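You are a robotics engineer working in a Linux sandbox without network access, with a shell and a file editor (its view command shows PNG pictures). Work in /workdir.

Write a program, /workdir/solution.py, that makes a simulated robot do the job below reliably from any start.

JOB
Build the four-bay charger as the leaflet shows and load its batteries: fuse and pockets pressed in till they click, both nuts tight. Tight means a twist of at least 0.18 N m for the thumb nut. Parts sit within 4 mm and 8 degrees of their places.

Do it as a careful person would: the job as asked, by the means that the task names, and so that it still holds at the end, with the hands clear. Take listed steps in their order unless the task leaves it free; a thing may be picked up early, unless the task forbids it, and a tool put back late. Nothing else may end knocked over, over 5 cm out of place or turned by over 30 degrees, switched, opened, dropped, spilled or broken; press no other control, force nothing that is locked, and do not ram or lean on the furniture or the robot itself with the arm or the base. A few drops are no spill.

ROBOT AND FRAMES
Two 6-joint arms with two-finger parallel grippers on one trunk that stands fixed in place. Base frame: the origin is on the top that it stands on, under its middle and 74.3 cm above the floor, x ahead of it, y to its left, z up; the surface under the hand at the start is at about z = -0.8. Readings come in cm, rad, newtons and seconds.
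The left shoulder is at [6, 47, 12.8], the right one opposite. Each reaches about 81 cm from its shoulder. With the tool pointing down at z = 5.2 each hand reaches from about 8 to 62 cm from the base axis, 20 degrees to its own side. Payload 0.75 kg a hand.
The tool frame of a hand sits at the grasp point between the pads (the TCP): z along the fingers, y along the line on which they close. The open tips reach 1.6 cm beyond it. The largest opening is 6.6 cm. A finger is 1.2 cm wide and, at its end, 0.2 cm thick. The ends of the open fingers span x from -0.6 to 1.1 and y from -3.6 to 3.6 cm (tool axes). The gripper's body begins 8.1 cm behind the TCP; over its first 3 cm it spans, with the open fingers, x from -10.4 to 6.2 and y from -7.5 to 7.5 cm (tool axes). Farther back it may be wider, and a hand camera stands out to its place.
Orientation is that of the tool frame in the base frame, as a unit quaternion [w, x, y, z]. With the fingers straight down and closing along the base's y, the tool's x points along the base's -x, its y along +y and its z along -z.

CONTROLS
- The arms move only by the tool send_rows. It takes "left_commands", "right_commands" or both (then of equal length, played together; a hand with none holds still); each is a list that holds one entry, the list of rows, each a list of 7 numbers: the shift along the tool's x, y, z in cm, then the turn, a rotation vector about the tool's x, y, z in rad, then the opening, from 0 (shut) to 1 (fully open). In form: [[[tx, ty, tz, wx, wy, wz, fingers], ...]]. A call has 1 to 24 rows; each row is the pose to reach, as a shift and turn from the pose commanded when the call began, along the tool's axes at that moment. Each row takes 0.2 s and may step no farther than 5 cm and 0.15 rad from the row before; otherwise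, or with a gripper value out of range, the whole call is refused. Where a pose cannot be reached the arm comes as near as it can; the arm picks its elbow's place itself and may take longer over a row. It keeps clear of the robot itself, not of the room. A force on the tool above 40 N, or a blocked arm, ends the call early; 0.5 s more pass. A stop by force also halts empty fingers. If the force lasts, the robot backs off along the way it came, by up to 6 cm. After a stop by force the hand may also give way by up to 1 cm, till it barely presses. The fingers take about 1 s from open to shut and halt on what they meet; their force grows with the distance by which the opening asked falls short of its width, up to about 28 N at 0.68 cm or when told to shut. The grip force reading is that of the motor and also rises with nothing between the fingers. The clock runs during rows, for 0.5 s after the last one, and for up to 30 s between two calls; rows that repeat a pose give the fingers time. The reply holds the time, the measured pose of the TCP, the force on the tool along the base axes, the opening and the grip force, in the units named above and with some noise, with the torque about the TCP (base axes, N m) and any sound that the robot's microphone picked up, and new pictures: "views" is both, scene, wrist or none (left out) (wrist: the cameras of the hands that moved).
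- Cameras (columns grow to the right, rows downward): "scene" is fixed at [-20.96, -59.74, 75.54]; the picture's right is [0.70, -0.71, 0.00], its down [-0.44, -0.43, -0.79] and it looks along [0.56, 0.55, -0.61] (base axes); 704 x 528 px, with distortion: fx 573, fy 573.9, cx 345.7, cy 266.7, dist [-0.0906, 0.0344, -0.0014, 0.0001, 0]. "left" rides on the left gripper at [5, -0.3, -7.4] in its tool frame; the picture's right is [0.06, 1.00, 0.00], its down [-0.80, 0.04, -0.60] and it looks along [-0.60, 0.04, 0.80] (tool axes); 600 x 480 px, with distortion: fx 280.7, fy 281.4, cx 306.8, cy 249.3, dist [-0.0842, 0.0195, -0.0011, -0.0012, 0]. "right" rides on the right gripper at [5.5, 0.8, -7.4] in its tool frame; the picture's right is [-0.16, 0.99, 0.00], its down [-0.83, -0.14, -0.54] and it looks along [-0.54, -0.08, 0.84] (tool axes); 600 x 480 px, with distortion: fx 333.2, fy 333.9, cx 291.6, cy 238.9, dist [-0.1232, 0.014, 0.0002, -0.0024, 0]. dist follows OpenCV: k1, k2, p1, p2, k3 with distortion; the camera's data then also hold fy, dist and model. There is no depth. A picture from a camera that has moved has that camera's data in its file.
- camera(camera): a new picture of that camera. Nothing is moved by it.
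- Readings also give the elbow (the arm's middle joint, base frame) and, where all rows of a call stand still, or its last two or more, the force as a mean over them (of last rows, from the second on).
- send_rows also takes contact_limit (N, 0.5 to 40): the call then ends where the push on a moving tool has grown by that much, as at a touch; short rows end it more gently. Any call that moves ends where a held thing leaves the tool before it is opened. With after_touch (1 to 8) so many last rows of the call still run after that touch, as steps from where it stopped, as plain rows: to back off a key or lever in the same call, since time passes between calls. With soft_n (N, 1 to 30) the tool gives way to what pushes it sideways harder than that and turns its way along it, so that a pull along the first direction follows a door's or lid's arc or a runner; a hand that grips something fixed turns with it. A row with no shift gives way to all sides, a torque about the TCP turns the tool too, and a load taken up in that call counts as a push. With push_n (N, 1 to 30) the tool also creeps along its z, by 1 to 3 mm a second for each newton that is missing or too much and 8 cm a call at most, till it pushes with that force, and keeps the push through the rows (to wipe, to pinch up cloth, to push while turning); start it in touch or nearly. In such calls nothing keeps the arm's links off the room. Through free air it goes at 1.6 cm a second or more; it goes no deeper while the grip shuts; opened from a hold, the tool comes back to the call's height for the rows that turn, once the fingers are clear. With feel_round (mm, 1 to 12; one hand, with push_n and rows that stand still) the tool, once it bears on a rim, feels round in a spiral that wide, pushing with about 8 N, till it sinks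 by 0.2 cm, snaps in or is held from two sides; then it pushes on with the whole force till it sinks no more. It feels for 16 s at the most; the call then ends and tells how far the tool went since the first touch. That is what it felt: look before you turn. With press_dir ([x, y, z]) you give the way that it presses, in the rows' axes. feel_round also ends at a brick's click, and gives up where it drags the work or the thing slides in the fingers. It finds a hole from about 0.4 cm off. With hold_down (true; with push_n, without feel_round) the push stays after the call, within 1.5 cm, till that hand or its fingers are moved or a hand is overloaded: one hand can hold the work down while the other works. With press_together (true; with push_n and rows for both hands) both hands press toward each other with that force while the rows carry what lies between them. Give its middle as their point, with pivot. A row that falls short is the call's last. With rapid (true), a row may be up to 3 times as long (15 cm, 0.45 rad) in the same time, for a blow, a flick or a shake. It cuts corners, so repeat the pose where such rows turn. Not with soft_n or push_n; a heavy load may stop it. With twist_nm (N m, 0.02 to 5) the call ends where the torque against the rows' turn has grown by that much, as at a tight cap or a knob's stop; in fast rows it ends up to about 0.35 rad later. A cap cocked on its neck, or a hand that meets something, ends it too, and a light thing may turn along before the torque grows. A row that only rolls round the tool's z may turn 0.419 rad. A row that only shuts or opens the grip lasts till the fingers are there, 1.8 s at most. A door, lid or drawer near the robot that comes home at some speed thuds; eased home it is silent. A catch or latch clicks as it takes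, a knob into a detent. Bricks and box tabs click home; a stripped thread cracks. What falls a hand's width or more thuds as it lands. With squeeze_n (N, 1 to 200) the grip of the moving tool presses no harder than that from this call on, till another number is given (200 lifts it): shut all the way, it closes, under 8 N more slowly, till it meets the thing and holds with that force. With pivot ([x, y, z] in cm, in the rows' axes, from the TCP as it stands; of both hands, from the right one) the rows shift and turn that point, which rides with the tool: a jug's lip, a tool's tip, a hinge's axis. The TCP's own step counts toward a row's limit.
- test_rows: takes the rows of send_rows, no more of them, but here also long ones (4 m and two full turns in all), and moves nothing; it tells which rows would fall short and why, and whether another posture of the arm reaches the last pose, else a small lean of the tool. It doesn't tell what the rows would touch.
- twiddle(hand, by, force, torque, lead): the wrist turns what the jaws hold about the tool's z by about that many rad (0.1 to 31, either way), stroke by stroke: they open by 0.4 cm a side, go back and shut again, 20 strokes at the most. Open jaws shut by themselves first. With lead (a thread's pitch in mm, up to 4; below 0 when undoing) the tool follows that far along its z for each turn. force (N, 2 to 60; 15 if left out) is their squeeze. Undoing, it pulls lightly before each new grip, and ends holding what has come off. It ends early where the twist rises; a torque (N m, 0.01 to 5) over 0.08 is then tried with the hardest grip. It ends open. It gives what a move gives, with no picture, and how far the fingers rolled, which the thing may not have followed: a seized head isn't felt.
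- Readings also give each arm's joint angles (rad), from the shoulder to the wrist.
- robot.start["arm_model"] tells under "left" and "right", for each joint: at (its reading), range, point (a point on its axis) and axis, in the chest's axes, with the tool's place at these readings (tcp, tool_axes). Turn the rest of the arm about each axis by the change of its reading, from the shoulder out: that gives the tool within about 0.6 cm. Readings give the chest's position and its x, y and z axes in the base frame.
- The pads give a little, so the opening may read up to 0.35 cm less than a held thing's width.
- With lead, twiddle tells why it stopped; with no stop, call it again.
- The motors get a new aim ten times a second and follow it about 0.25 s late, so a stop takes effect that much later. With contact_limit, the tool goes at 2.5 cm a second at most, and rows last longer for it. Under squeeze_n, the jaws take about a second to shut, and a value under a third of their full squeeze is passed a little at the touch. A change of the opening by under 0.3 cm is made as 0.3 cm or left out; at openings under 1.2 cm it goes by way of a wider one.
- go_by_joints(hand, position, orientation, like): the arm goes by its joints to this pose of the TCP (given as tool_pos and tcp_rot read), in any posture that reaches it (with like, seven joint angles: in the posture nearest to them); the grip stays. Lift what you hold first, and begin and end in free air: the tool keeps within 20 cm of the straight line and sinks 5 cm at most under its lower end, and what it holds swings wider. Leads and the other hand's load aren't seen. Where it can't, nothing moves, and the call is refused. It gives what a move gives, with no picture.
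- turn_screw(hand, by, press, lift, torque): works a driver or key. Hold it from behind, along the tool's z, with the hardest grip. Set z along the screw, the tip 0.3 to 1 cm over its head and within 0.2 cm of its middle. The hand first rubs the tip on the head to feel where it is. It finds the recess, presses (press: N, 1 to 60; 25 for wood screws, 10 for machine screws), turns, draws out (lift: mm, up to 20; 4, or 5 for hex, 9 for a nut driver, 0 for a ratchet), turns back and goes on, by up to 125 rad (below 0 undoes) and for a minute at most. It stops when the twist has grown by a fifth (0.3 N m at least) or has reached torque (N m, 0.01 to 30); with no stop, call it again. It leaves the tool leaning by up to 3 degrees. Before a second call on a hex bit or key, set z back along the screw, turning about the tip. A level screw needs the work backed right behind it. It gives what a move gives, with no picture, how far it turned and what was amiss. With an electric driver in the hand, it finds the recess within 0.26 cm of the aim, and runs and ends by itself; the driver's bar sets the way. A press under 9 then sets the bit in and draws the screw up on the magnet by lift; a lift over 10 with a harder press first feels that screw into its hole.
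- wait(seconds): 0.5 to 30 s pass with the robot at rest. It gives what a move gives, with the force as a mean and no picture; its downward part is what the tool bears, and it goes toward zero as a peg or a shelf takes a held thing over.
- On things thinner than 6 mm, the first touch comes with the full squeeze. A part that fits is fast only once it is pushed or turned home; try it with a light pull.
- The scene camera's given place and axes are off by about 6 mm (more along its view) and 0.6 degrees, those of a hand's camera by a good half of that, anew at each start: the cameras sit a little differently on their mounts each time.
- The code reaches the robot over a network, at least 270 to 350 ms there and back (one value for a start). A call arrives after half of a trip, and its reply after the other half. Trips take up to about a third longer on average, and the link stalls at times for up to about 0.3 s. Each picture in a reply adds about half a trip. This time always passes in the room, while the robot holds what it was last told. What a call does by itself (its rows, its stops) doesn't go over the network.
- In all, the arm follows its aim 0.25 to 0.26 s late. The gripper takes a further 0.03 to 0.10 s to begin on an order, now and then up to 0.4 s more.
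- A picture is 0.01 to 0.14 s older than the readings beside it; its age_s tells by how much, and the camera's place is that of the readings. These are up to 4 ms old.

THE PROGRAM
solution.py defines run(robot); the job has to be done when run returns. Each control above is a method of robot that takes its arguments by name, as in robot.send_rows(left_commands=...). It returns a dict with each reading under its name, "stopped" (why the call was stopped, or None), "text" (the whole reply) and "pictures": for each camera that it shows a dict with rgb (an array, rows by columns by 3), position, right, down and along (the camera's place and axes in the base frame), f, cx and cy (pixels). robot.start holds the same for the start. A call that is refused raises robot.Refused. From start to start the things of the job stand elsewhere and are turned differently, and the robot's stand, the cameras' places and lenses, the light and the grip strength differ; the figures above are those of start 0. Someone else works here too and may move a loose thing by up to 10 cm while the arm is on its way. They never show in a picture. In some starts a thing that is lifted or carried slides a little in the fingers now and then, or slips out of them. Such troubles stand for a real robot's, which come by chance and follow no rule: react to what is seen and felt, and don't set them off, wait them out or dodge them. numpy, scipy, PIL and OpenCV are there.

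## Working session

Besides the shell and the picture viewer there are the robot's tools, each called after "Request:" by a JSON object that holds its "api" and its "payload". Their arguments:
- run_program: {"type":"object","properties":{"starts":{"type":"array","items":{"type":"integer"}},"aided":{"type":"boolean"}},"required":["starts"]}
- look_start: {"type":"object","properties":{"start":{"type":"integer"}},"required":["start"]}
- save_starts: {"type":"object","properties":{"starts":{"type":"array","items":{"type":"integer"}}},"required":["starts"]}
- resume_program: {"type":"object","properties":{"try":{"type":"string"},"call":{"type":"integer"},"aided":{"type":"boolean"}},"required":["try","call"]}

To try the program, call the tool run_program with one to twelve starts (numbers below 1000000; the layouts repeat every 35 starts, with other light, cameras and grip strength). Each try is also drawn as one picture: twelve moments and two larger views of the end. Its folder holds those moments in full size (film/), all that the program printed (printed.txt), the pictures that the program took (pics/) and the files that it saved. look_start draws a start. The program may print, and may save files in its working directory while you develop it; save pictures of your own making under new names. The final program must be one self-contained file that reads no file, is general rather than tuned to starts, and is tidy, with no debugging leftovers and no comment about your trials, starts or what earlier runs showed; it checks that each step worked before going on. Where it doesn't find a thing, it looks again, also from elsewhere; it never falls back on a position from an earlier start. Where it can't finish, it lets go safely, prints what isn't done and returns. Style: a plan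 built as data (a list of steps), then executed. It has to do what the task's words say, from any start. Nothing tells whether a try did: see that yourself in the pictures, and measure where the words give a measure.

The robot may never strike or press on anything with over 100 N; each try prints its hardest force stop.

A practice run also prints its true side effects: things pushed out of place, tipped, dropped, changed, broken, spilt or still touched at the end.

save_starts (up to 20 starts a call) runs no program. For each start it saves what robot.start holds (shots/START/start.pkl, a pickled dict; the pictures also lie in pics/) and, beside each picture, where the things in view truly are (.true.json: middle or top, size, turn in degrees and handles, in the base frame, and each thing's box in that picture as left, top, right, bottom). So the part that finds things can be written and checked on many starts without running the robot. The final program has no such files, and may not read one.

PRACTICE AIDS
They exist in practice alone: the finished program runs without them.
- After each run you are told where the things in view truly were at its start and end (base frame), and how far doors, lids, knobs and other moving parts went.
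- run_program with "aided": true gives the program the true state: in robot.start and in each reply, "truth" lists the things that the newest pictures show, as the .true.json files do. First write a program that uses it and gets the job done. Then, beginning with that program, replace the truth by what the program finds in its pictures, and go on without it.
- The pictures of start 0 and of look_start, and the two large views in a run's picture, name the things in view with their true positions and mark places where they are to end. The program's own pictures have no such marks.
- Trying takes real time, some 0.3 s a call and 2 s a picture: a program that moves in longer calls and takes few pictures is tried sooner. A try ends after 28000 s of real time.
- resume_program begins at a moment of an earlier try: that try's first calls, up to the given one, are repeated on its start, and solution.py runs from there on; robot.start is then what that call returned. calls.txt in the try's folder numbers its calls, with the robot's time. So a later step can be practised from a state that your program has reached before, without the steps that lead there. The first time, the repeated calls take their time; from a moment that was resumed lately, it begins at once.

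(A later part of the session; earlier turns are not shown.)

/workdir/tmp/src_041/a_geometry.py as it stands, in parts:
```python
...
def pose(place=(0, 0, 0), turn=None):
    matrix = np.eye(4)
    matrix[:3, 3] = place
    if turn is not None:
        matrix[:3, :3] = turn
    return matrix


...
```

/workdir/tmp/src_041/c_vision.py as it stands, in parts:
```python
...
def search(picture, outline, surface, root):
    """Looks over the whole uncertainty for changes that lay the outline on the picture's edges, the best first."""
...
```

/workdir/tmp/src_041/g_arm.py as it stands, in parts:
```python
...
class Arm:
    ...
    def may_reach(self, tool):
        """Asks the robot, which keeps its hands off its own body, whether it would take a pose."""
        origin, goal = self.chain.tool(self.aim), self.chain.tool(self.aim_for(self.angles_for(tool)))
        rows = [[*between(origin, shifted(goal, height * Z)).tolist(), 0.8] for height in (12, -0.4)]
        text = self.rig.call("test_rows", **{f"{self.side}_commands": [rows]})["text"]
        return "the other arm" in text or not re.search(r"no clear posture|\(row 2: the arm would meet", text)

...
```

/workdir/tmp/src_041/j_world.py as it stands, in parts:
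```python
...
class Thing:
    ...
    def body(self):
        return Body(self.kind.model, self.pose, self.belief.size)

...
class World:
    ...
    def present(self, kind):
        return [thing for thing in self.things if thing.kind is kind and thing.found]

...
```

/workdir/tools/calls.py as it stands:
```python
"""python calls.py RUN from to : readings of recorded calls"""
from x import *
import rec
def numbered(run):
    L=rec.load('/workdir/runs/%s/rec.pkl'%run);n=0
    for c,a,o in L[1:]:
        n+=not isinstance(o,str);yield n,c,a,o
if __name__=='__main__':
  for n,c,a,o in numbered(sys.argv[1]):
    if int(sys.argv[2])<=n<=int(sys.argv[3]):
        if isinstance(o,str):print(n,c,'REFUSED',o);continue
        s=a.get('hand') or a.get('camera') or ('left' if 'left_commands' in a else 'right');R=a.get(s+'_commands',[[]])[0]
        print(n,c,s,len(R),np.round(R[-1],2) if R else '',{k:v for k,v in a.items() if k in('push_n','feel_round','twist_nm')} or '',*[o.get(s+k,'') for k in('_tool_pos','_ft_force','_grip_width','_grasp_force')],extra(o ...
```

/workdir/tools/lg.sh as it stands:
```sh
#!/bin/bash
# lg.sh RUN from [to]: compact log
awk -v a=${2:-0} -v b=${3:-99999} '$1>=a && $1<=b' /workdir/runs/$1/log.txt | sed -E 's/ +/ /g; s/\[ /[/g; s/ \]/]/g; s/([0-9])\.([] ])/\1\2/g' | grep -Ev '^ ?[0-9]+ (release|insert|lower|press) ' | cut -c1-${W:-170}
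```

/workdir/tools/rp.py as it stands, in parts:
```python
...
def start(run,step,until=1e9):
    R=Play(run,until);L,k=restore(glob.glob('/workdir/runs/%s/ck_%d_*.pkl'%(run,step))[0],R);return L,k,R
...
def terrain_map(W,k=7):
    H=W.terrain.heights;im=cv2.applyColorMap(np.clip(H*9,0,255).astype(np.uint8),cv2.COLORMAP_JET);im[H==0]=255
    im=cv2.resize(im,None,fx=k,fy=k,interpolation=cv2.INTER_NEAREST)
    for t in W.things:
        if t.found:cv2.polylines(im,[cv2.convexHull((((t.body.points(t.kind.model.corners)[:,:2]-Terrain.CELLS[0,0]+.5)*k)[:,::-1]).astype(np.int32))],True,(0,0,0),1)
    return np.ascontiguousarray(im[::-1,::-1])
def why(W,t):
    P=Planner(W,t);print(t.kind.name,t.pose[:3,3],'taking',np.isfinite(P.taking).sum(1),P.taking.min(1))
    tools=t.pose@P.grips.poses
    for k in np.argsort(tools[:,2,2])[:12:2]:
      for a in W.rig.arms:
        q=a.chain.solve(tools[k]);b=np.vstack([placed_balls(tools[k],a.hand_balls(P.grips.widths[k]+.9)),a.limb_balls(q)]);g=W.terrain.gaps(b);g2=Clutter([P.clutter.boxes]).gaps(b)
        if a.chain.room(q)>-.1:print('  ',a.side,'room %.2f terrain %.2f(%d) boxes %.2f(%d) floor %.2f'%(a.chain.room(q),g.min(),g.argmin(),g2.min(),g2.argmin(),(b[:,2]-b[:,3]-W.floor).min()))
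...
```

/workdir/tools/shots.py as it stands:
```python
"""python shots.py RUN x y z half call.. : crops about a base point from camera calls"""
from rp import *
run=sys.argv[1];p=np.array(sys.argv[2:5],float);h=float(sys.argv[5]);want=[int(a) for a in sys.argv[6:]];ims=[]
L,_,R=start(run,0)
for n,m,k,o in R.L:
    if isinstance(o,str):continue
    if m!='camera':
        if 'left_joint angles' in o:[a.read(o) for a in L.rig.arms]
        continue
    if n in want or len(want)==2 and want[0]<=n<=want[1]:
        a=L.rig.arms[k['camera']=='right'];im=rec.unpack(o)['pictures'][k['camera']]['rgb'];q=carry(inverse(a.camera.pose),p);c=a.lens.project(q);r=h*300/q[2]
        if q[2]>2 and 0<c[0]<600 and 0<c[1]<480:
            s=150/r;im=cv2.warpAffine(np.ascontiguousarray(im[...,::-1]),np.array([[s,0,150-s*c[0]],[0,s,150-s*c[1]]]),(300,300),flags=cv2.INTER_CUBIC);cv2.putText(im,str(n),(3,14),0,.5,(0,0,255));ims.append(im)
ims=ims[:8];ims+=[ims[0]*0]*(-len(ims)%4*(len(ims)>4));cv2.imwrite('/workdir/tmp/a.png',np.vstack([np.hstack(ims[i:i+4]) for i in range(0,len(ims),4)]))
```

```bash
cd /workdir; sed -n 95,302p src/c_vision.py
```

```text
def cast(bodies, rays, up=Z):
    """Distance, colour, normal and body number of what unit rays from the origin meet first."""
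    far, owner = np.full(len(rays), 1e3), np.full(len(rays), -1)
    colour, normal = np.tile(np.array(TABLE, float), (len(rays), 1)), np.zeros((len(rays), 3))
    for number, body in enumerate(bodies):
        middle, axes = body.middle, body.pose[:3, :3]
        beyond = middle @ middle - body.radius ** 2
        near = np.flatnonzero(rays @ middle > math.sqrt(beyond)) if beyond > 0 else np.arange(len(rays))
        if len(near):
            ray, hit_far, hit_colour, hit_normal = body.model.cast(
                -body.pose[:3, 3] @ axes / body.size, rays[near] @ axes)
            first = hit_far * body.size < far[near[ray]]
            ray = near[ray[first]]
            far[ray], normal[ray], owner[ray] = hit_far[first] * body.size, hit_normal[first] @ axes.T, number
            colour[ray] = hit_colour[first] * (0.68 + 0.32 * np.maximum(normal[ray] @ up, 0))[:, None]
    return far, colour, normal, owner


def contrast(first, second):
    """The step from one colour to another, much the same in any light."""
    return (second - first) / ((first + second).mean(-1, keepdims=True) / 2 + 25) / math.sqrt(3)


def motions(body, points, slopes):
    """How the pixels of points on a body move with its shift, turn and size: n x 2 x 7."""
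    local, shift = (points - body.pose[:3, 3]) @ body.pose[:3, :3], slopes @ body.pose[:3, :3]
    return np.concatenate([shift, np.cross(local[:, None], shift), shift @ local[:, :, None] / body.size], 2)


class Surface:
    """Points on those faces of a body that a picture should show, with their tones."""

    def __init__(self, picture, body, others, most=900):
        pixels = picture.project(body.points(body.model.corners))
        pixels = np.random.default_rng(0).uniform(pixels.min(0), pixels.max(0), (900, 2))
        rays = picture.rays(pixels)
        far, colours, _, owner = cast([body], rays, picture.up)
        shown = np.flatnonzero((owner == 0) & picture.holds(pixels) & (cast(others, rays)[0] > far))
        self.picture, self.share, shown = picture, len(shown) / max((owner == 0).sum(), 1), shown[:most]
        self.area, self.wanted = np.ptp(pixels, axis=0).prod() * np.mean(owner == 0), tones(colours[shown] / TABLE)
        self.pixel, self.point = pixels[shown], rays[shown] * far[shown, None]
        self.motion = motions(body, self.point, picture.slopes(self.point))

    def match(self, changes=np.zeros(7), blur=0.7):
        """How well (0 to 1) the picture has these tones, for one change of the body or for many."""
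        found = self.picture.tones(self.pixel + np.einsum("nij,...j->...ni", self.motion, changes), blur)
        weights = 0.2 + norm(self.wanted[:, 1:])
        return likeness(self.wanted, found, 0.45) @ weights / (weights.sum() + 1e-9)


class Outline:
    """Points on those edges of a body that a picture should show."""

    def __init__(self, picture, body, others, most=500):
        model, axes = body.model, body.pose[:3, :3]
        eye = -body.pose[:3, 3] @ axes / body.size
        facing = model.edge_sides[..., :3] @ eye + model.edge_sides[..., 3] > 0
        edges = np.flatnonzero(np.where(model.sharp, facing.any(1), facing.sum(1) == 1))
        ends = body.points(model.corners[model.edge_ends[edges]])
        lengths = norm(unit(ends[:, 0]) - unit(ends[:, 1])) * picture.focal[0]
        marks = np.arange(0.5, lengths.sum(), max(1.5, lengths.sum() / (12 * most)))
        which = np.searchsorted(np.cumsum(lengths), marks)
        share = (np.cumsum(lengths)[which] - marks) / lengths[which]
        course = ends[which, 1] - ends[which, 0]
        self.edge, self.share, self.course = edges[which], share, unit(course)
        self.point = ends[which, 0] + share[:, None] * course
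        self.pixel = picture.project(self.point)
        shown = np.flatnonzero(picture.holds(self.pixel) & (self.point[:, 2] > 1))
        self.keep(shown[::len(shown) // (2 * most) + 1])
        self.slope = picture.slopes(self.point)
        along = unit(np.einsum("nij,nj->ni", self.slope, self.course))
        self.across = along[:, ::-1] * (1, -1)
        self.judge(body, others, picture.up)
        self.motion = motions(body, self.point, self.slope)
        self.pull = np.einsum("ni,nij->nj", self.across, self.motion)

    def __len__(self):
        return len(self.point)

    def keep(self, chosen):
        for name, values in vars(self).items():
            setattr(self, name, values[chosen])

    def judge(self, body, others, up):
        """Drops hidden points and seams, and notes the colour step to expect at the rest."""
        aside = np.zeros_like(self.point)
        aside[:, :2] = np.linalg.solve(self.slope[:, :, :2], self.across[:, :, None])[..., 0]
        probes = self.point + np.array([-2.5, -0.1, 0.1, 2.5])[:, None, None] * aside
        far, colour, normal, owner = (found.reshape(4, len(self), *found.shape[1:])
                                      for found in cast([body, *others], unit(probes).reshape(-1, 3), up))
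        distance = norm(self.point)
        step = contrast(colour[1], colour[2])
        self.clear = (norm(step) > 0.45) | (norm(step - step.mean(1, keepdims=True)) > 0.3)
        self.step = np.where(self.clear[:, None], unit(step), unit(np.ones(3)))
        self.usual = np.where(self.clear, 0.25 * np.minimum(norm(step), 1), 0.08)
        shown = (far[1:3].min(0) > distance - 0.12) & (owner[1:3] == 0).any(0)
        shown &= ~((owner > 0) & (far < distance - 1.0)).any(0)
        folded = ((normal[1] * normal[2]).sum(1) < 0.7) | (np.abs(far[1] - far[2]) > 0.3)
        beside = np.stack([contrast(colour[0], colour[1]), contrast(colour[2], colour[3])])
        rival = np.where(self.clear, (beside * self.step).sum(2), norm(beside)).max(0) > 0.4
        self.keep(shown & ~rival & (self.clear | folded | (norm(step) > 0.2)))

    def strength(self, steps):
        """How much colour steps (points x any x 3) look like the expected edges, from 0 to 1."""
        size = np.einsum("nmk,nk->nm", steps, self.step.astype(steps.dtype))
        size = np.where(self.clear[:, None], np.maximum(size, 0), size) ** 2
        return size / (size + self.usual[:, None] ** 2)

    @property
    def worth(self):
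        return np.where(self.clear, 1.0, 0.4)

    def peaks(self, picture, reach):
        """Offsets and strengths of the picture's edges along each point's normal."""
        offsets = np.arange(-reach - 1.5, reach + 1.6, 0.5)
        line = picture.colours(self.pixel[:, None] + offsets[:, None] * self.across[:, None])
        rise = np.abs(np.einsum("nmk,nk->nm", line[:, 4:] - line[:, :-4], self.step))
        before, here, after = rise[:, :-2], rise[:, 1:-1], rise[:, 2:]
        top = (here > before) & (here >= after)
        fine = 0.25 * (after - before) / np.maximum(2 * here - before - after, 1e-6)
        strength = self.strength(contrast(line[:, :-6], line[:, 6:]))
        return offsets[3:-3] + np.where(top, fine, 0), np.where(top, strength, 0)


@dataclass
class Fit:
    """A fitted body, what the picture tells of its pose and size, and how well it matches."""
    body: Body
    information: np.ndarray
    gradient: np.ndarray
    match: float
    points: int
    strain: float

    def told(self, guess, slack):
        """Information and gradient at the guess, if the fit itself may be off by `slack`."""
        change = np.append(between(guess.pose, self.body.pose), self.body.size - guess.size)
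        weaken = np.linalg.inv(np.eye(7) + self.information @ slack)
        return weaken @ self.information, weaken @ (self.gradient + self.information @ change)


def square_root(covariance):
    values, vectors = np.linalg.eigh(covariance)
    return vectors * np.sqrt(np.maximum(values, 1e-12))


def distinct(changes, scores, scale, count):
    """The best changes that lie apart by more than 1, once multiplied by `scale`."""
    changes, chosen = changes[np.argsort(-scores)], []
    while len(changes) and len(chosen) < count:
        chosen.append(changes[0])
        changes = changes[norm((changes - changes[0]) @ scale) > 1]
    return np.array(chosen)


def search(picture, outline, surface, root):
    """Looks over the whole uncertainty for changes that lay the outline on the picture's edges, the best first."""
    motion = outline.motion @ root
    values, vectors = np.linalg.eigh((outline.pull @ root).T @ (outline.pull @ root) / len(outline))
    reach = np.sqrt(np.maximum(values, 1e-9))
    widest = min(2.0 ** round(math.log2(max(reach[-1] / 3, 1))), 4.0)
    random = np.random.default_rng(0)
    count = int(np.clip(25 * np.prod(np.maximum(1.6 * reach / widest, 1)), 100, 2500))
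    tries = (random.normal(size=(count, 7)) * random.uniform(0.3, 1.5, (count, 1)) * (reach > 0.4 * widest)) @ vectors.T
    for blur in [blur for blur in (4.0, 2.0, 2.0, 1.0, 1.0) if blur <= widest]:
        pixels = (outline.pixel[:, None] + (motion @ tries.T).transpose(0, 2, 1)).astype(np.float32)
        aside = (1.2 * blur * outline.across[:, None]).astype(np.float32)
        steps = contrast(picture.colours(pixels - aside, blur), picture.colours(pixels + aside, blur))
        scores = outline.worth @ outline.strength(steps / 2) / outline.worth.sum() - 0.004 * norm(tries) ** 2
        scores += 0.6 * surface.match(tries @ root.T, blur)
        best = distinct(tries, scores, vectors * reach / (1 + 0.5 * blur), 10)
        scatter = np.where(reach > 0.2 * blur, np.minimum(0.6 * blur / reach, 0.6), 0)
        tries = np.repeat(best, 30, 0)
        tries = np.concatenate([best, tries + (random.normal(size=tries.shape) * scatter) @ vectors.T])
    return best


def refine(picture, guess, root, change, others, most):
    """Draws the outline of the changed guess onto the nearest edges."""
    for widths in ((2.5, 2.5, 1.8, 1.8, 1.2), (1.5, 1.2, 1.0, 1.0), (1.0, 0.8, 0.8)):
        start, outline = change, Outline(picture, guess.changed(root @ change), others, most)
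        if len(outline) < 8:
            return Fit(guess, np.zeros((7, 7)), np.zeros(7), 0.0, 0, 0.0)
        offsets, strengths = outline.peaks(picture, 2 * widths[0] + 1)
        pull, rows = outline.pull @ root, np.arange(len(outline))
        trust = outline.worth / (0.35 + 0.1 * np.bincount(outline.edge)[outline.edge])
        for width in widths:
            support = strengths * np.exp(-0.5 * ((offsets - (pull @ (change - start))[:, None]) / width) ** 2)
            best = support.argmax(1)
            offset, weight = offsets[rows, best], support[rows, best] * trust / width ** 2
            change = start + np.linalg.solve((pull.T * weight) @ pull + np.eye(7), pull.T @ (weight * offset) - start)
    miss = offset - pull @ (change - start)
    match = outline.worth @ (strengths[rows, best] * np.exp(-0.5 * (miss / 1.2) ** 2)) / outline.worth.sum()
    return Fit(guess.changed(root @ change), (outline.pull.T * weight) @ outline.pull,
               outline.pull.T @ (weight * miss), float(match), len(outline), float(norm(change)))


def fit(picture, guess, covariance, others=(), most=500, rivals=0):
    """Fits a body (in the camera's frame) to the picture, given the uncertainty of its pose and size."""
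    root, starts = square_root(covariance), [np.zeros(7)]
    outline = Outline(picture, guess, others, 150)
    if len(outline) >= 8 and np.mean(norm(outline.pull @ root)) > 1.2:
        found = search(picture, outline, Surface(picture, guess, others, 80), root)
        starts = [found[0], *starts, *found[1:]][:1 + rivals]
    return max((refine(picture, guess, root, start, others, most) for start in starts),
               key=lambda result: result.match - 0.006 * result.strain ** 2)
```

```bash
cd /workdir/tools; ./lg.sh 041_start16 525 556 | grep -v 'sight l' | cut -c1-150; python calls.py 041_start16 532 549 | cut -c1-200
```

```text
 525 roll 2.7 tw 0.06 [0 0 1] 2.31 [-0.3 -0.8 -0.5 0.1 0 -82.1] 
 528 roll -2.7 tw -0.01 [-1 1 -2] 3.71 [-0.5 -0.7 -0.5 -0.1 -0 124.9] 
 532 roll 2.7 tw 0.04 [-1 1 0] 2.31 [-0.2 -0.8 -1.7 0 0.4 -81.9] 
 534 roll -2.7 tw 0.02 [-1 2 -2] 3.71 [-0.6 -0.1 -1.6 0.2 0.1 125.3] 
 538 >> send_rows stopped in row 2 (left hand): the torque grew by the amount asked; the commanded pose is now the measured one
 538 roll 2.7 tw -0.27 [-1 4 0] 2.24 [-0.2 -0.5 0.1 -0 0.1 127.2] 
 541 roll -0.0 tw -0.11 [-0 0 2] 3.71 [-5.5 -4 0 0.1 -0.5 126.3] 
 546 tighten 0.36 
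 546 screw [0 0 0 -0 -0 -0] F[2 -5 0] w2.24
 551 sight r cover ok 0.58 n264 s0.8 [-0 -0 0 -0 0 0] T[-1 2 -5] t0
 551 check [0 0 0 -0 -0 -0] F[0 -2 -3] w4.34
 551 STEP 10
 551 CARRY nut right final from [30 -29] tilt 0 0 w2.42 cost 3.5
 555 sight r nut ok 0.74 n182 s1.1 [0.2 -0.2 0.2 -0.3 -0.1 0.3] T[3 0 -6] t0
532 send_rows left 11 [ 0.    0.    0.   -0.    0.    2.68  0.  ] {'twist_nm': 0.12} [31.61, 10.19, 7.78] [-0.8, 0.7, 0.2] 2.31 28.1 
533 send_rows left 2 [0.   0.   0.   0.   0.   0.   0.57]  [31.64, 10.15, 7.78] [0.0, -0.5, -1.5] 3.71 0.0 
534 send_rows left 11 [ 0.    0.    0.    0.   -0.   -2.68  0.57] {'twist_nm': 0.25} [31.64, 10.12, 7.77] [-0.9, 2.0, -1.9] 3.71 0.0 
535 camera left 0       
536 send_rows left 1 [-0.33  0.01  0.4  -0.01 -0.01 -0.01  0.57]  [31.64, 10.16, 7.61] [1.8, -3.5, 1.5] 3.71 0.0 
537 send_rows left 2 [0. 0. 0. 0. 0. 0. 0.]  [31.65, 10.19, 7.61] [1.3, -4.5, -0.1] 2.24 28.2 
538 send_rows left 11 [ 0.    0.    0.    0.   -0.    2.68  0.  ] {'twist_nm': 0.12} [31.65, 10.19, 7.6] [-1.4, 4.0, 0.1] 2.24 28.0 stopped in row 2 (left hand): the torque grew by the amount asked; t
539 send_rows left 2 [0.   0.   0.   0.   0.   0.   0.57]  [31.08, 9.96, 7.61] [-3.3, 0.3, 5.9] 3.67 0.1 
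540 go_by_joints left 0   [31.07, 9.95, 7.61] [-1.8, 1.9, 3.8] 3.71 0.1 
541 send_rows left 1 [ 0.    0.    0.    0.    0.   -0.02  0.57] {'twist_nm': 0.25} [31.06, 9.95, 7.62] [-0.3, 0.0, 2.5] 3.71 0.1 
542 camera left 0       
543 send_rows left 2 [-0.4  -0.77 -0.53  0.01  0.01 -0.01  0.57]  [31.07, 9.95, 7.63] [2.9, -9.6, -3.2] 3.71 0.0 
544 send_rows left 1 [ 0.11  0.1   0.39 -0.   -0.01  0.    0.57]  [31.08, 9.95, 7.62] [1.1, -5.8, -0.7] 3.71 0.0 
545 send_rows left 2 [0. 0. 0. 0. 0. 0. 0.]  [31.7, 10.23, 7.58] [3.4, -5.0, -0.1] 2.24 27.4 
546 send_rows left 1 [ 0.   -0.01  0.   -0.   -0.    0.05  0.  ]  [31.7, 10.23, 7.58] [2.3, -5.3, 0.0] 2.24 28.3 
547 send_rows left 1 [ 0.25 -0.    0.12  0.01  0.01 -0.03  0.  ]  [31.7, 10.23, 7.57] [-1.7, 1.2, -0.1] 2.24 28.0 
548 send_rows left 2 [0.   0.   0.   0.   0.   0.   0.66]  [30.91, 9.93, 7.61] [-4.1, 0.9, 4.8] 4.25 0.1 
549 send_rows left 6 [ 0.34  1.1  -5.76 -0.01  0.01  0.02  0.66]  [30.83, 9.89, 12.65] [0.2, -2.4, -3.2] 4.34 0.1 
```

```bash
cd /workdir/runs; for r in 04[01]_start*; do echo $r $(grep -E 'tighten|STEP (9|10|11)$|twist' $r/log.txt | sed -E 's/^ *([0-9]+) +(tighten [0-9.]+|STEP [0-9]+).*/\2/; s/^ *[0-9]+ +>>.*/R/' | tr '\n' ' '); done
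```

```text
040_start13 STEP 9 tighten 0.36 STEP 10 tighten 0.32 STEP 11
040_start15 STEP 9 tighten 0.32 STEP 10 tighten 0.31 STEP 11
040_start17 STEP 9 tighten 0.33 STEP 10 tighten 0.32 STEP 11
040_start19 STEP 9 tighten 0.33 STEP 10 tighten 0.32 STEP 11
041_start0 STEP 9 tighten 0.32 STEP 10 tighten 0.32 STEP 11
041_start16 STEP 9 tighten 0.36 STEP 10 tighten 0.35 STEP 11
041_start17 STEP 9 tighten 0.28 tighten 0.31 STEP 10 tighten 0.31 STEP 11
041_start18 STEP 9 tighten 0.31 STEP 10 tighten 0.33 STEP 11
041_start36 STEP 9 tighten 0.34 STEP 10 tighten 0.31 STEP 11
041_start37 STEP 9 tighten 0.29 tighten 0.33 STEP 10 tighten 0.27 tighten 0.26 STEP 11
041_start38 STEP 9 tighten 0.32 STEP 10 tighten 0.38 STEP 11
041_start39 STEP 9 tighten 0.27 tighten 0.37 STEP 10 tighten 0.36 STEP 11
```

```bash
cd /workdir/tools; cat > q.py <<'F'
from rp import *
L,k,R=start('041_start18',14);W=L.world
t=[t for t in W.present(POCKET) if not t.fitted][0]
print(t.pose.round(2),t.body.middle,W.belief.size,W.floor)
why(W,t)
for n,c,a,o in R.L:
    if 1004<=n<=1020 and c=='test_rows':print(n,list(a)[0],o['text'][:330].replace('\n',' '))
cv2.imwrite('/workdir/tmp/b.png',terrain_map(W))
F
OMP_NUM_THREADS=1 python q.py; OMP_NUM_THREADS=1 python shots.py 041_start18 13.6 33.2 1 12 1056 1072
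```

```text
[[-0.94  0.01 -0.33 14.1 ]
 [-0.33  0.01  0.94 31.72]
 [ 0.01  1.   -0.    0.82]
 [ 0.    0.    0.    1.  ]] [13.52 33.38  0.81] 1.0273530868156335 -0.18555760391915777
pocket [14.1  31.72  0.82] taking [12  0] [4.96  inf]
   left room 0.34 terrain 14.63(62) boxes -0.30(54) floor 0.71
   left room 0.34 terrain 14.98(48) boxes -0.67(58) floor 0.70
   left room 0.35 terrain 14.26(48) boxes -0.86(58) floor 0.69
   left room 0.36 terrain 13.07(23) boxes -1.04(54) floor 0.66
   left room 0.34 terrain 15.15(65) boxes -0.54(54) floor 0.70
   left room 0.34 terrain 14.72(66) boxes -0.40(58) floor 0.65
1005 left_commands left hand would fall short: row 2 (row 2: the arm would meet the robot's body; short by 3.9 cm and 0.0 rad; no clear posture reaches the last pose from here; it does with the tool turned by [0.175, 0.052, 0.175] rad about the base axes)
1006 left_commands left hand would fall short: row 2 (row 2: the arm would meet the robot's body; short by 5.4 cm and 0.0 rad; no clear posture reaches the last pose from here; it does with the tool turned by [0.07, 0.227, 0.122] rad about the base axes)
1007 left_commands left hand would fall short: row 2 (row 2: the arm would meet the robot's body; short by 4.8 cm and 0.0 rad; no clear posture reaches the last pose from here; it does with the tool turned by [0.157, 0.052, 0.209] rad about the base axes)
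1008 left_commands left hand would fall short: row 2 (row 2: the arm would meet the robot's body; short by 3.8 cm and 0.0 rad; no clear posture reaches the last pose from here; it does with the tool turned by [0.192, 0.07, 0.157] rad about the base axes)
1009 left_commands left hand would fall short: row 2 (row 2: the arm would meet the robot's body; short by 5.5 cm and 0.0 rad; no clear posture reaches the last pose from here; it does with the tool turned by [0.175, 0.052, 0.175] rad about the base axes)
1010 left_commands left hand would fall short: row 2 (row 2: the arm would meet the robot's body; short by 6.7 cm and 0.0 rad; no clear posture reaches the last pose from here; it does with the tool turned by [0.157, 0.052, 0.209] rad about the base axes)
1011 left_commands left hand would fall short: row 2 (row 2: the arm would meet the robot's body; short by 5.3 cm and 0.0 rad; no clear posture reaches the last pose from here; it does with the tool turned by [0.192, 0.07, 0.157] rad about the base axes)
1012 left_commands left hand would fall short: row 2 (row 2: the arm would meet the robot's body; short by 6.1 cm and 0.0 rad; no clear posture reaches the last pose from here; it does with the tool turned by [0.175, 0.052, 0.175] rad about the base axes)
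1013 left_commands left hand would fall short: row 2 (row 2: the arm would meet the robot's body; short by 6.8 cm and 0.0 rad; no clear posture reaches the last pose from here; it does with the tool turned by [0.157, 0.052, 0.209] rad about the base axes)
1014 left_commands left hand would fall short: row 2 (row 2: the arm would meet the robot's body; short by 3.9 cm and 0.0 rad; no clear posture reaches the last pose from here; it does with the tool turned by [0.209, 0.07, 0.122] rad about the base axes)
1015 left_commands left hand would fall short: row 2 (row 2: the arm would meet the robot's body; short by 6.7 cm and 0.0 rad; no clear posture reaches the last pose from here; it does with the tool turned by [0.087, 0.227, -0.105] rad about the base axes)
1016 left_commands left hand would fall short: row 2 (row 2: the arm would meet the robot's body; short by 5.4 cm and 0.0 rad; no clear posture reaches the last pose from here; it does with the tool turned by [0.227, 0.07, -0.122] rad about the base axes)
1017 left_commands left hand would fall short: row 2 (row 2: the arm would meet the robot's body; short by 3.9 cm and 0.0 rad; no clear posture reaches the last pose from here; it does with the tool turned by [0.175, 0.052, 0.175] rad about the base axes)
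1018 left_commands left hand would fall short: row 2 (row 2: the arm would meet the robot's body; short by 5.4 cm and 0.0 rad; no clear posture reaches the last pose from here; it does with the tool turned by [0.07, 0.227, 0.122] rad about the base axes)
1019 left_commands left hand would fall short: row 2 (row 2: the arm would meet the robot's body; short by 4.8 cm and 0.0 rad; no clear posture reaches the last pose from here; it does with the tool turned by [0.157, 0.052, 0.209] rad about the base axes)
1020 left_commands left hand would fall short: row 2 (row 2: the arm would meet the robot's body; short by 3.8 cm and 0.0 rad; no clear posture reaches the last pose from here; it does with the tool turned by [0.192, 0.07, 0.157] rad about the base axes)
```

View /workdir/tmp/a.png

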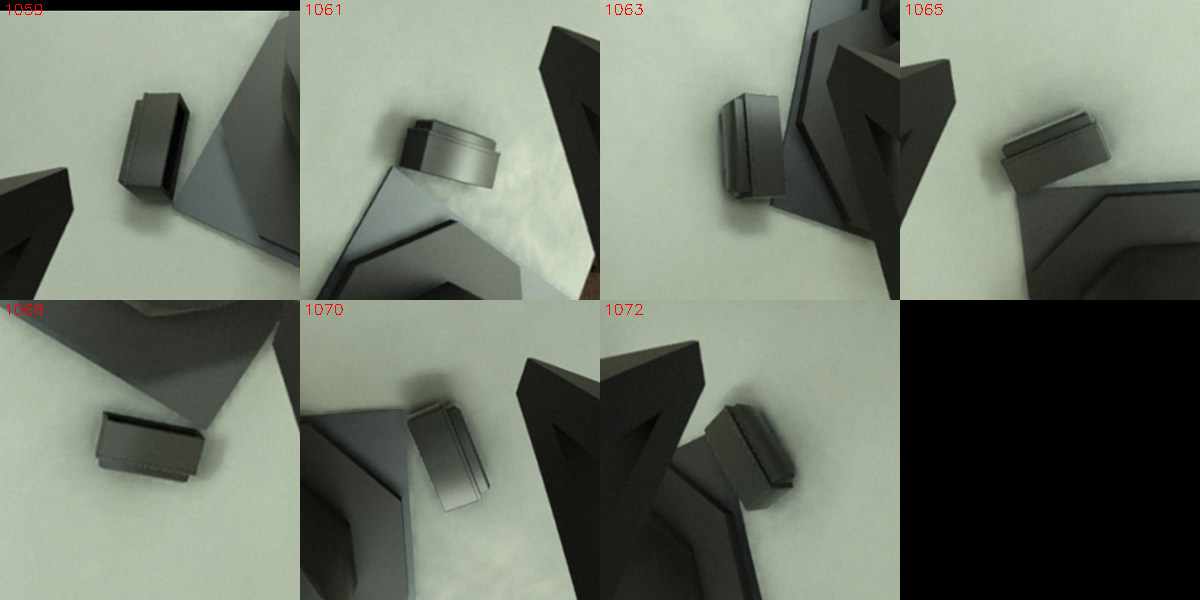

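```bash
cd /workdir/tools; ./lg.sh 041_start17 368 440 | cut -c1-130; grep -h 'work seen' ../runs/04[01]*/log.txt | awk '{print $5,$6,$7,$8,$9,$10}' | sort | uniq -c; python z.py 041_start17 407 410 413 422 439; cat z.py
```

```text
 372 CARRY fuse left via [20 -19] from [24 1] tilt 37 52 w3.20 cost 15.9
 376 sight l fuse ok 0.74 n270 s0.5 [-0 -0.3 0.9 -0.1 -0.1 -0.1] T[4 0 -5] t90
 377 settle 0 0.102
 379 dip 0.23 
 381 grasp [1.5 0 -3 0 0.1 -0] w3.07
 383 sight l fuse ok 0.83 n284 s1.0 [-0.6 0.9 0.1 -0 -0.5 -1.8] T[3 -1 -3] t90
 386 sight l fuse ok 0.78 n285 s1.1 [-0.7 0 -0 -0.1 0.4 3.9] T[1 -2 -2] t91
 389 dip 0.41 [1.2 3.1 -0.7 0 0.2 0.6] F[0 3 7] w3.07
 390 dip 0.30 [1.3 3 -0.8 -0.1 0.4 0.7] F[-1 5 9] w3.07
 393 CARRY fuse right final from [20 -19] tilt 52 38 w0.80 cost 6.5
 398 sight r fuse ok 0.88 n82 s1.4 [-1.1 1 -2.9 0 1 -0.3] T[4 -2 -3] t90
 399 settle 0 0.056
 402 grasp [0.9 0 0 0 0 0] w0.75
 404 sight r fuse ok 0.53 n149 s0.8 [-0.1 1.5 0.3 1.2 -0.1 -0.3] T[4 -2 -2] t90
 407 sight r fuse holder ok 0.73 n91 s0.8 [0.2 -0.3 0.3 -0.1 -0.1 0.8] 
 407 sight r fuse ok 0.74 n170 s1.4 [0 1.9 1.9 2.1 -0.1 0.3] T[2 -1 0] t2
 408 settle 0 0.073
 409 sight r fuse holder ok 0.70 n103 s0.7 [-0.2 0 0.1 -0.1 -0.1 -0.1] 
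 409 sight r fuse ok 0.67 n199 s1.0 [0 1.6 1.6 2.3 -0.1 0.2] T[1 -2 2] t4
 415 settle 6 0.051
 416 dip 1.61 [1.3 -0.7 13.3 -0.5 0.2 0.5] F[-7 -4 13] w0.74
 417 dip 0.35 0.08 [2.5 -2.1 13.2 -1 0.3 0.7] F[-2 -1 14] w0.74
 418 dip 0.12 0.13 [3.2 -2.1 12.6 -0.9 0.2 0.9] F[-2 -1 13] w0.74
 419 dip 0.12 0.2 [3.2 -0.9 10.8 -1.1 0.7 1] F[-3 -1 13] w0.74
 420 >> send_rows the right tool went since the first touch: [-0.51, -0.18, -0.55] / stopped in row 6 (right hand): it sank and be
 421 push (8,) {'feel_round': 3} [-0.7 3.9 5.3 1.2 1.3 0.2] F[0 -1 0] w0.74
 422 sight r fuse holder ok 0.77 n118 s2.5 [-0.1 -0.7 0.4 -0.1 0.1 0] 
 422 sight r fuse ok 0.65 n203 s0.7 [0 1.4 1.1 1.6 -0 -0] T[-1 0 1] t12
 422 !! The fuse: it came down on the rim.
 424 sight r fuse ok 0.63 n202 s0.3 [0 0.2 0.5 -0.1 -0 -0] T[-1 0 2] t12
 424 CARRY fuse right final from [42 -27] tilt 42 45 w0.74 cost 5.9
 426 sight r fuse holder ok 0.68 n100 s2.0 [-0.1 -0.3 -0.2 -0.1 -0.2 0] 
 426 sight r fuse ok 0.65 n197 s1.9 [0.3 -4.3 1.2 -6.3 -0.6 -0] T[1 -1 2] t16
 428 settle 1 0.076
 429 sight r fuse holder ok 0.70 n119 s1.9 [-0.2 -0.1 0.3 0 0 0.2] 
 429 sight r fuse ok 0.65 n198 s0.3 [0 -0.1 0.6 -0.4 -0.1 -0] T[2 0 4] t10
 434 settle 5 0.022
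 435 dip 1.56 [1.2 -2.3 14.2 -0.9 -0.1 0.3] F[-9 -3 18] w0.74
 436 dip 0.35 0.08 [2.6 -2.7 12.3 -0.8 0.4 0.4] F[-5 -3 17] w0.74
 437 dip 0.18 0.13 [3.4 -1.7 9 -0.6 0.7 0.8] F[-3 -1 15] w0.74
 438 dip 0.33 0.2 [3.7 -1.3 6.2 -0.5 0.9 0.9] F[-2 1 16] w0.74
 439 sight r fuse holder FAIL 0.25 n166 s2.1 [0 0 0 0 0 0] 
 439 !! The fuse: the work is not where it was.
      1 6 T[ 3 -1 -10] t0
      1 7 T[ -1 2 -14] t0
      3 7 T[ 3 -1 -10] t0
      3 7 T[ 3 -1 -11] t0
      1 7 T[ 4 -1 -2] t0
      1 7 T[ 4 -2 -2] t0
      1 7 T[-1 2 -5] t0 
      1 7 T[-5 2 -7] t0 
      1 7 T[0 2 1] t0 
407 HOLDER 0.73 s0.9 [ 0.26 -0.29  0.69 -0.19 -0.44  0.78] col 0.19 | 0.73 [ 0.04 -0.    0.07 -0.02 -0.47  0.  ]
407 FUSE 0.74 s1.4 [ 0.02  2.8   2.64  3.68 -0.18  0.45] col 0.77 | 0.75 [ 0.03  1.6   0.87  3.52 -0.19  0.14]
422 HOLDER 0.77 s2.5 [-0.13 -1.78  0.78 -0.09  0.35  0.11] col 0.18 | 0.84 [-0.04 -0.02  0.03  0.03  0.02  0.04]
422 FUSE 0.66 s1.7 [ 0.33 -2.89  2.65 -5.03 -0.62 -0.2 ] col 0.78 | 0.66 [-0.   -1.07  0.31 -2.67 -0.01 -0.02]
439 HOLDER 0.47 s4.3 [ 2.73  0.69 -0.05 -0.02 -0.1   0.25] col 0.11 | 0.47 [ 0.06 -0.01 -0.01  0.05 -0.04 -0.04]
"""zoom: python z.py RUN call[:NAME] ..."""
from t_sight import *
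ims=[];want=[a.split(':') for a in sys.argv[2:]]
for n,name,pic,g,C,o in sights('/workdir/runs/'+sys.argv[1]):
    if any(int(w[0])==n and (len(w)<2 or w[1]==name) for w in want):
        F=fit(pic,g,C,o,rivals=4);G=fit(pic,F.body,C,o,rivals=4);ims+=pair(pic,F.body,o,600)
        print(n,name,'%.2f s%.1f'%(F.match,F.strain),between(g.pose,F.body.pose)*[10,10,10,57,57,57],'col %.2f'%Surface(pic,F.body,o).match(),'| %.2f'%G.match,between(F.body.pose,G.body.pose)*[10,10,10,57,57,57])
strip(ims,int(os.environ.get('H',450)))
```

View /workdir/tmp/a.png

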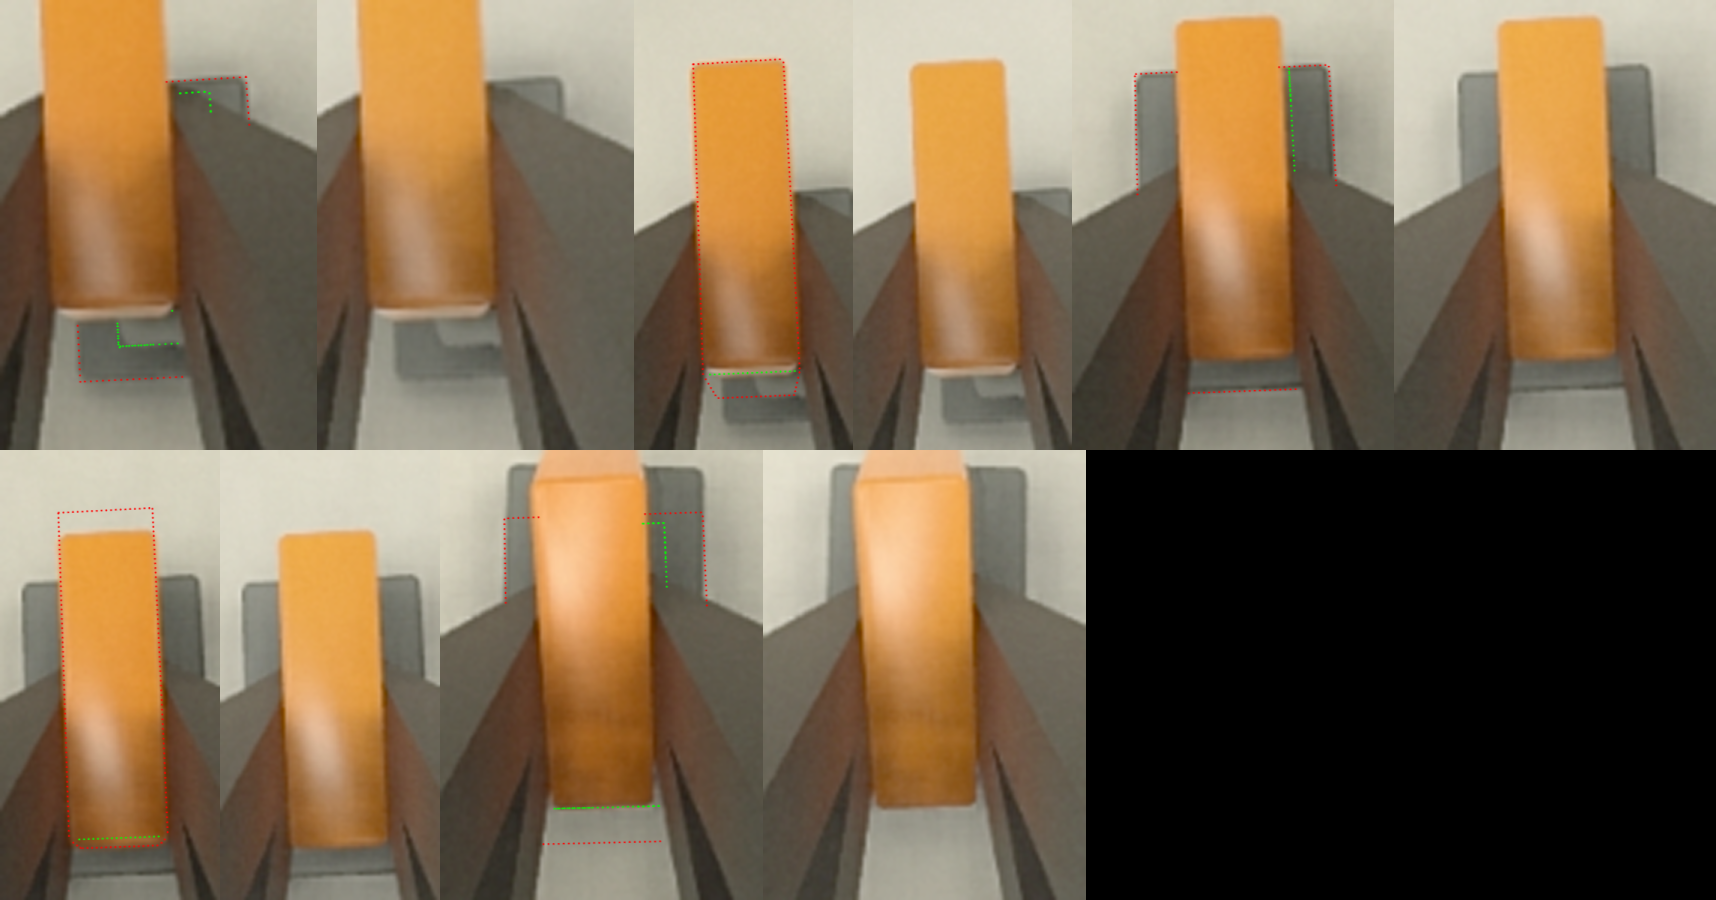

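```bash
cd /workdir; cat src/h_views.py; cd runs; grep -c 'fuse holder' 03[79]*/log.txt 04[01]*/log.txt | grep -v ':0'; python - <<'F'
import glob,re
for p in sorted(glob.glob('/workdir/runs/04[01]*/log.txt')+glob.glob('/workdir/runs/039*/log.txt')):
    out=[];cur=None
    for l in open(p):
        m=re.search(r'CARRY (.*?) (left|right) (final|via)',l)
        if m:cur=[m[1],m[2][0],m[3],0]
        m=re.search(r'sight (l|r) (.*?) ok',l)
        if m and cur and m[1]!=cur[1] and m[2]==cur[0]:cur[3]+=1
        if re.search(r'\d+ +insert',l) and cur and not cur[3]:out.append(cur[0]+cur[1]+l.split()[0])
    print(p.split('/')[-2],out)
F
```

```text
# --------------------------------------------------------------------------
# Choosing where to look from
# --------------------------------------------------------------------------

def frames_along(directions, rolls):
    """Rotation matrices whose z axes are the given directions."""
    across = unit(np.cross(Y + 1e-6, directions))
    return np.stack([across, np.cross(directions, across), directions], -1) @ spins(2, rolls)


class Window:
    """The part of a hand camera's picture that its fingers leave free."""

    CELL = 6

    def __init__(self, arm, blockers):
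        self.lens = arm.lens
        columns, rows = np.meshgrid(*(np.arange(self.CELL / 2, side, self.CELL) for side in self.lens.extent))
        self.rays = self.lens.rays(np.stack([columns, rows], -1))
        free = cast(blockers, self.rays.reshape(-1, 3))[3].reshape(rows.shape) < 0
        self.room = ndimage.distance_transform_edt(np.pad(free, 1))[1:-1, 1:-1].astype(np.float32) * self.CELL

    def margins(self, points):
        """How many pixels inside the free part the points (in the camera's frame) appear."""
        pixels = self.lens.project(points)
        cells = np.clip(pixels // self.CELL, 0, np.array(self.room.shape[::-1]) - 1).astype(int)
        shown = self.lens.holds(pixels) & (points[..., 2] > 0.5 * norm(points))
        return self.room[cells[..., 1], cells[..., 0]] * shown


def viewpoints(arm, window, targets, distances, slant, clutter, count=1500):
    """Random joint angles, clear of the clutter, at which the camera has one of the targets in view."""
    random = arm.rig.random
    rays = random.choice(window.rays[window.room > 0.5 * window.room.max()], count)
    tilt, bearing = slant * np.sqrt(random.random(count)), random.uniform(0, 2 * math.pi, count)
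    away = np.stack([np.sin(tilt) * np.cos(bearing), np.sin(tilt) * np.sin(bearing), np.cos(tilt)], 1)
    cameras = np.tile(np.eye(4), (count, 1, 1))
    cameras[:, :3, :3] = (frames_along(-away, random.uniform(0, 2 * math.pi, count))
                          @ np.swapaxes(frames_along(rays, np.zeros(count)), 1, 2))
    cameras[:, :3, 3] = random.choice(targets, count) + away * random.uniform(*distances, (count, 1))
    angles = arm.chain.solve(cameras @ inverse(arm.camera.local.value))
    angles = angles[(arm.chain.room(angles) > 0.15) & (np.abs(angles[:, 3]) < 1.5)]
    return angles[arm.gaps(angles, clutter) > 2.5]


def in_cameras(arm, angles, points):
    """The camera's places at the joint angles, and the points in its frames there."""
    cameras = arm.chain.tool(angles) @ arm.camera.local.value
    return cameras[:, :3, 3], (points - cameras[:, None, :3, 3]) @ cameras[:, :3, :3]


def shortest_round(start, stops):
    """The stops in an order that keeps the way short."""
    way = [start, *stops]
    for _ in range(3):
        for first, last in itertools.combinations(range(1, len(way)), 2):
            other = way[:first] + way[first:last + 1][::-1] + way[last + 1:]
            way = min(way, other, key=lambda order: stride(np.array(order[:-1]), np.array(order[1:])).sum())
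    return way[1:]


def covering_views(arm, window, points, distances, clutter, count):
    """Joint angles from which the points are seen from near by and from several sides."""
    angles = viewpoints(arm, window, points, distances, 40 * DEG, clutter, 2500)
    eyes, seen = in_cameras(arm, angles, points)
    sides = unit(eyes[:, None] - points)
    worth = (window.margins(seen) > 20) * np.minimum(distances[0] * 1.2 / norm(seen), 1) ** 2 * sides[..., 2] ** 2
    novelty, covered, chosen = np.ones_like(worth), np.zeros(len(points)), []
    for _ in range(min(count, len(angles))):
        best = np.argmax((worth * novelty) @ 0.4 ** covered)
        covered += worth[best] * novelty[best]
        novelty = np.where(worth[best] > 0.3, np.minimum(novelty, norm(sides - sides[best]) / 0.5), novelty)
        chosen.append(angles[best])
    return shortest_round(arm.joints.true, chosen)



def side_views(arm, window, points, across, clutter, screens, count):
    """Joint angles from which the points are seen past the screens at a low angle, best along `across`."""
    middle = points.mean(0)
    angles = viewpoints(arm, window, [middle], norm(points - middle).max() + np.array([10, 22]), 70 * DEG, clutter)
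    eyes, seen = in_cameras(arm, angles, points)
    lines = points + np.linspace(0.03, 0.9, 18)[:, None, None, None] * (eyes[:, None] - points)
    shown = (screens.gaps(dots(lines)) > 0).all(0) & (window.margins(seen) > 15)
    sides, chosen = unit(eyes - middle), []
    worth = shown.mean(1) * (0.5 * norm(sides[:, :2]) + np.abs(sides @ across)) / norm(eyes - middle)
    for _ in range(min(count, np.count_nonzero(worth))):
        chosen.append(angles[worth.argmax()])
        worth = worth * np.minimum(norm(sides - sides[worth.argmax()]), 1)
    return shortest_round(arm.joints.true, chosen)

037_start12/log.txt:8
037_start14/log.txt:4
037_start6/log.txt:8
037_start9/log.txt:4
039_start12/log.txt:8
040_start17/log.txt:4
041_start17/log.txt:11
041_start37/log.txt:4
041_start39/log.txt:4
039_start0 ['pocketl810']
039_start11 []
039_start12 ['cardl212', 'power supplyl242', 'nutl469']
039_start13 []
040_start13 ['nutr626']
040_start15 ['capacitorr283']
040_start17 ['fuser484']
040_start19 []
041_start0 ['nutl657', 'pocketl1034']
041_start16 []
041_start17 []
041_start18 []
041_start36 []
041_start37 ['fuser357', 'fuser384']
041_start38 []
041_start39 ['fuser399']
```

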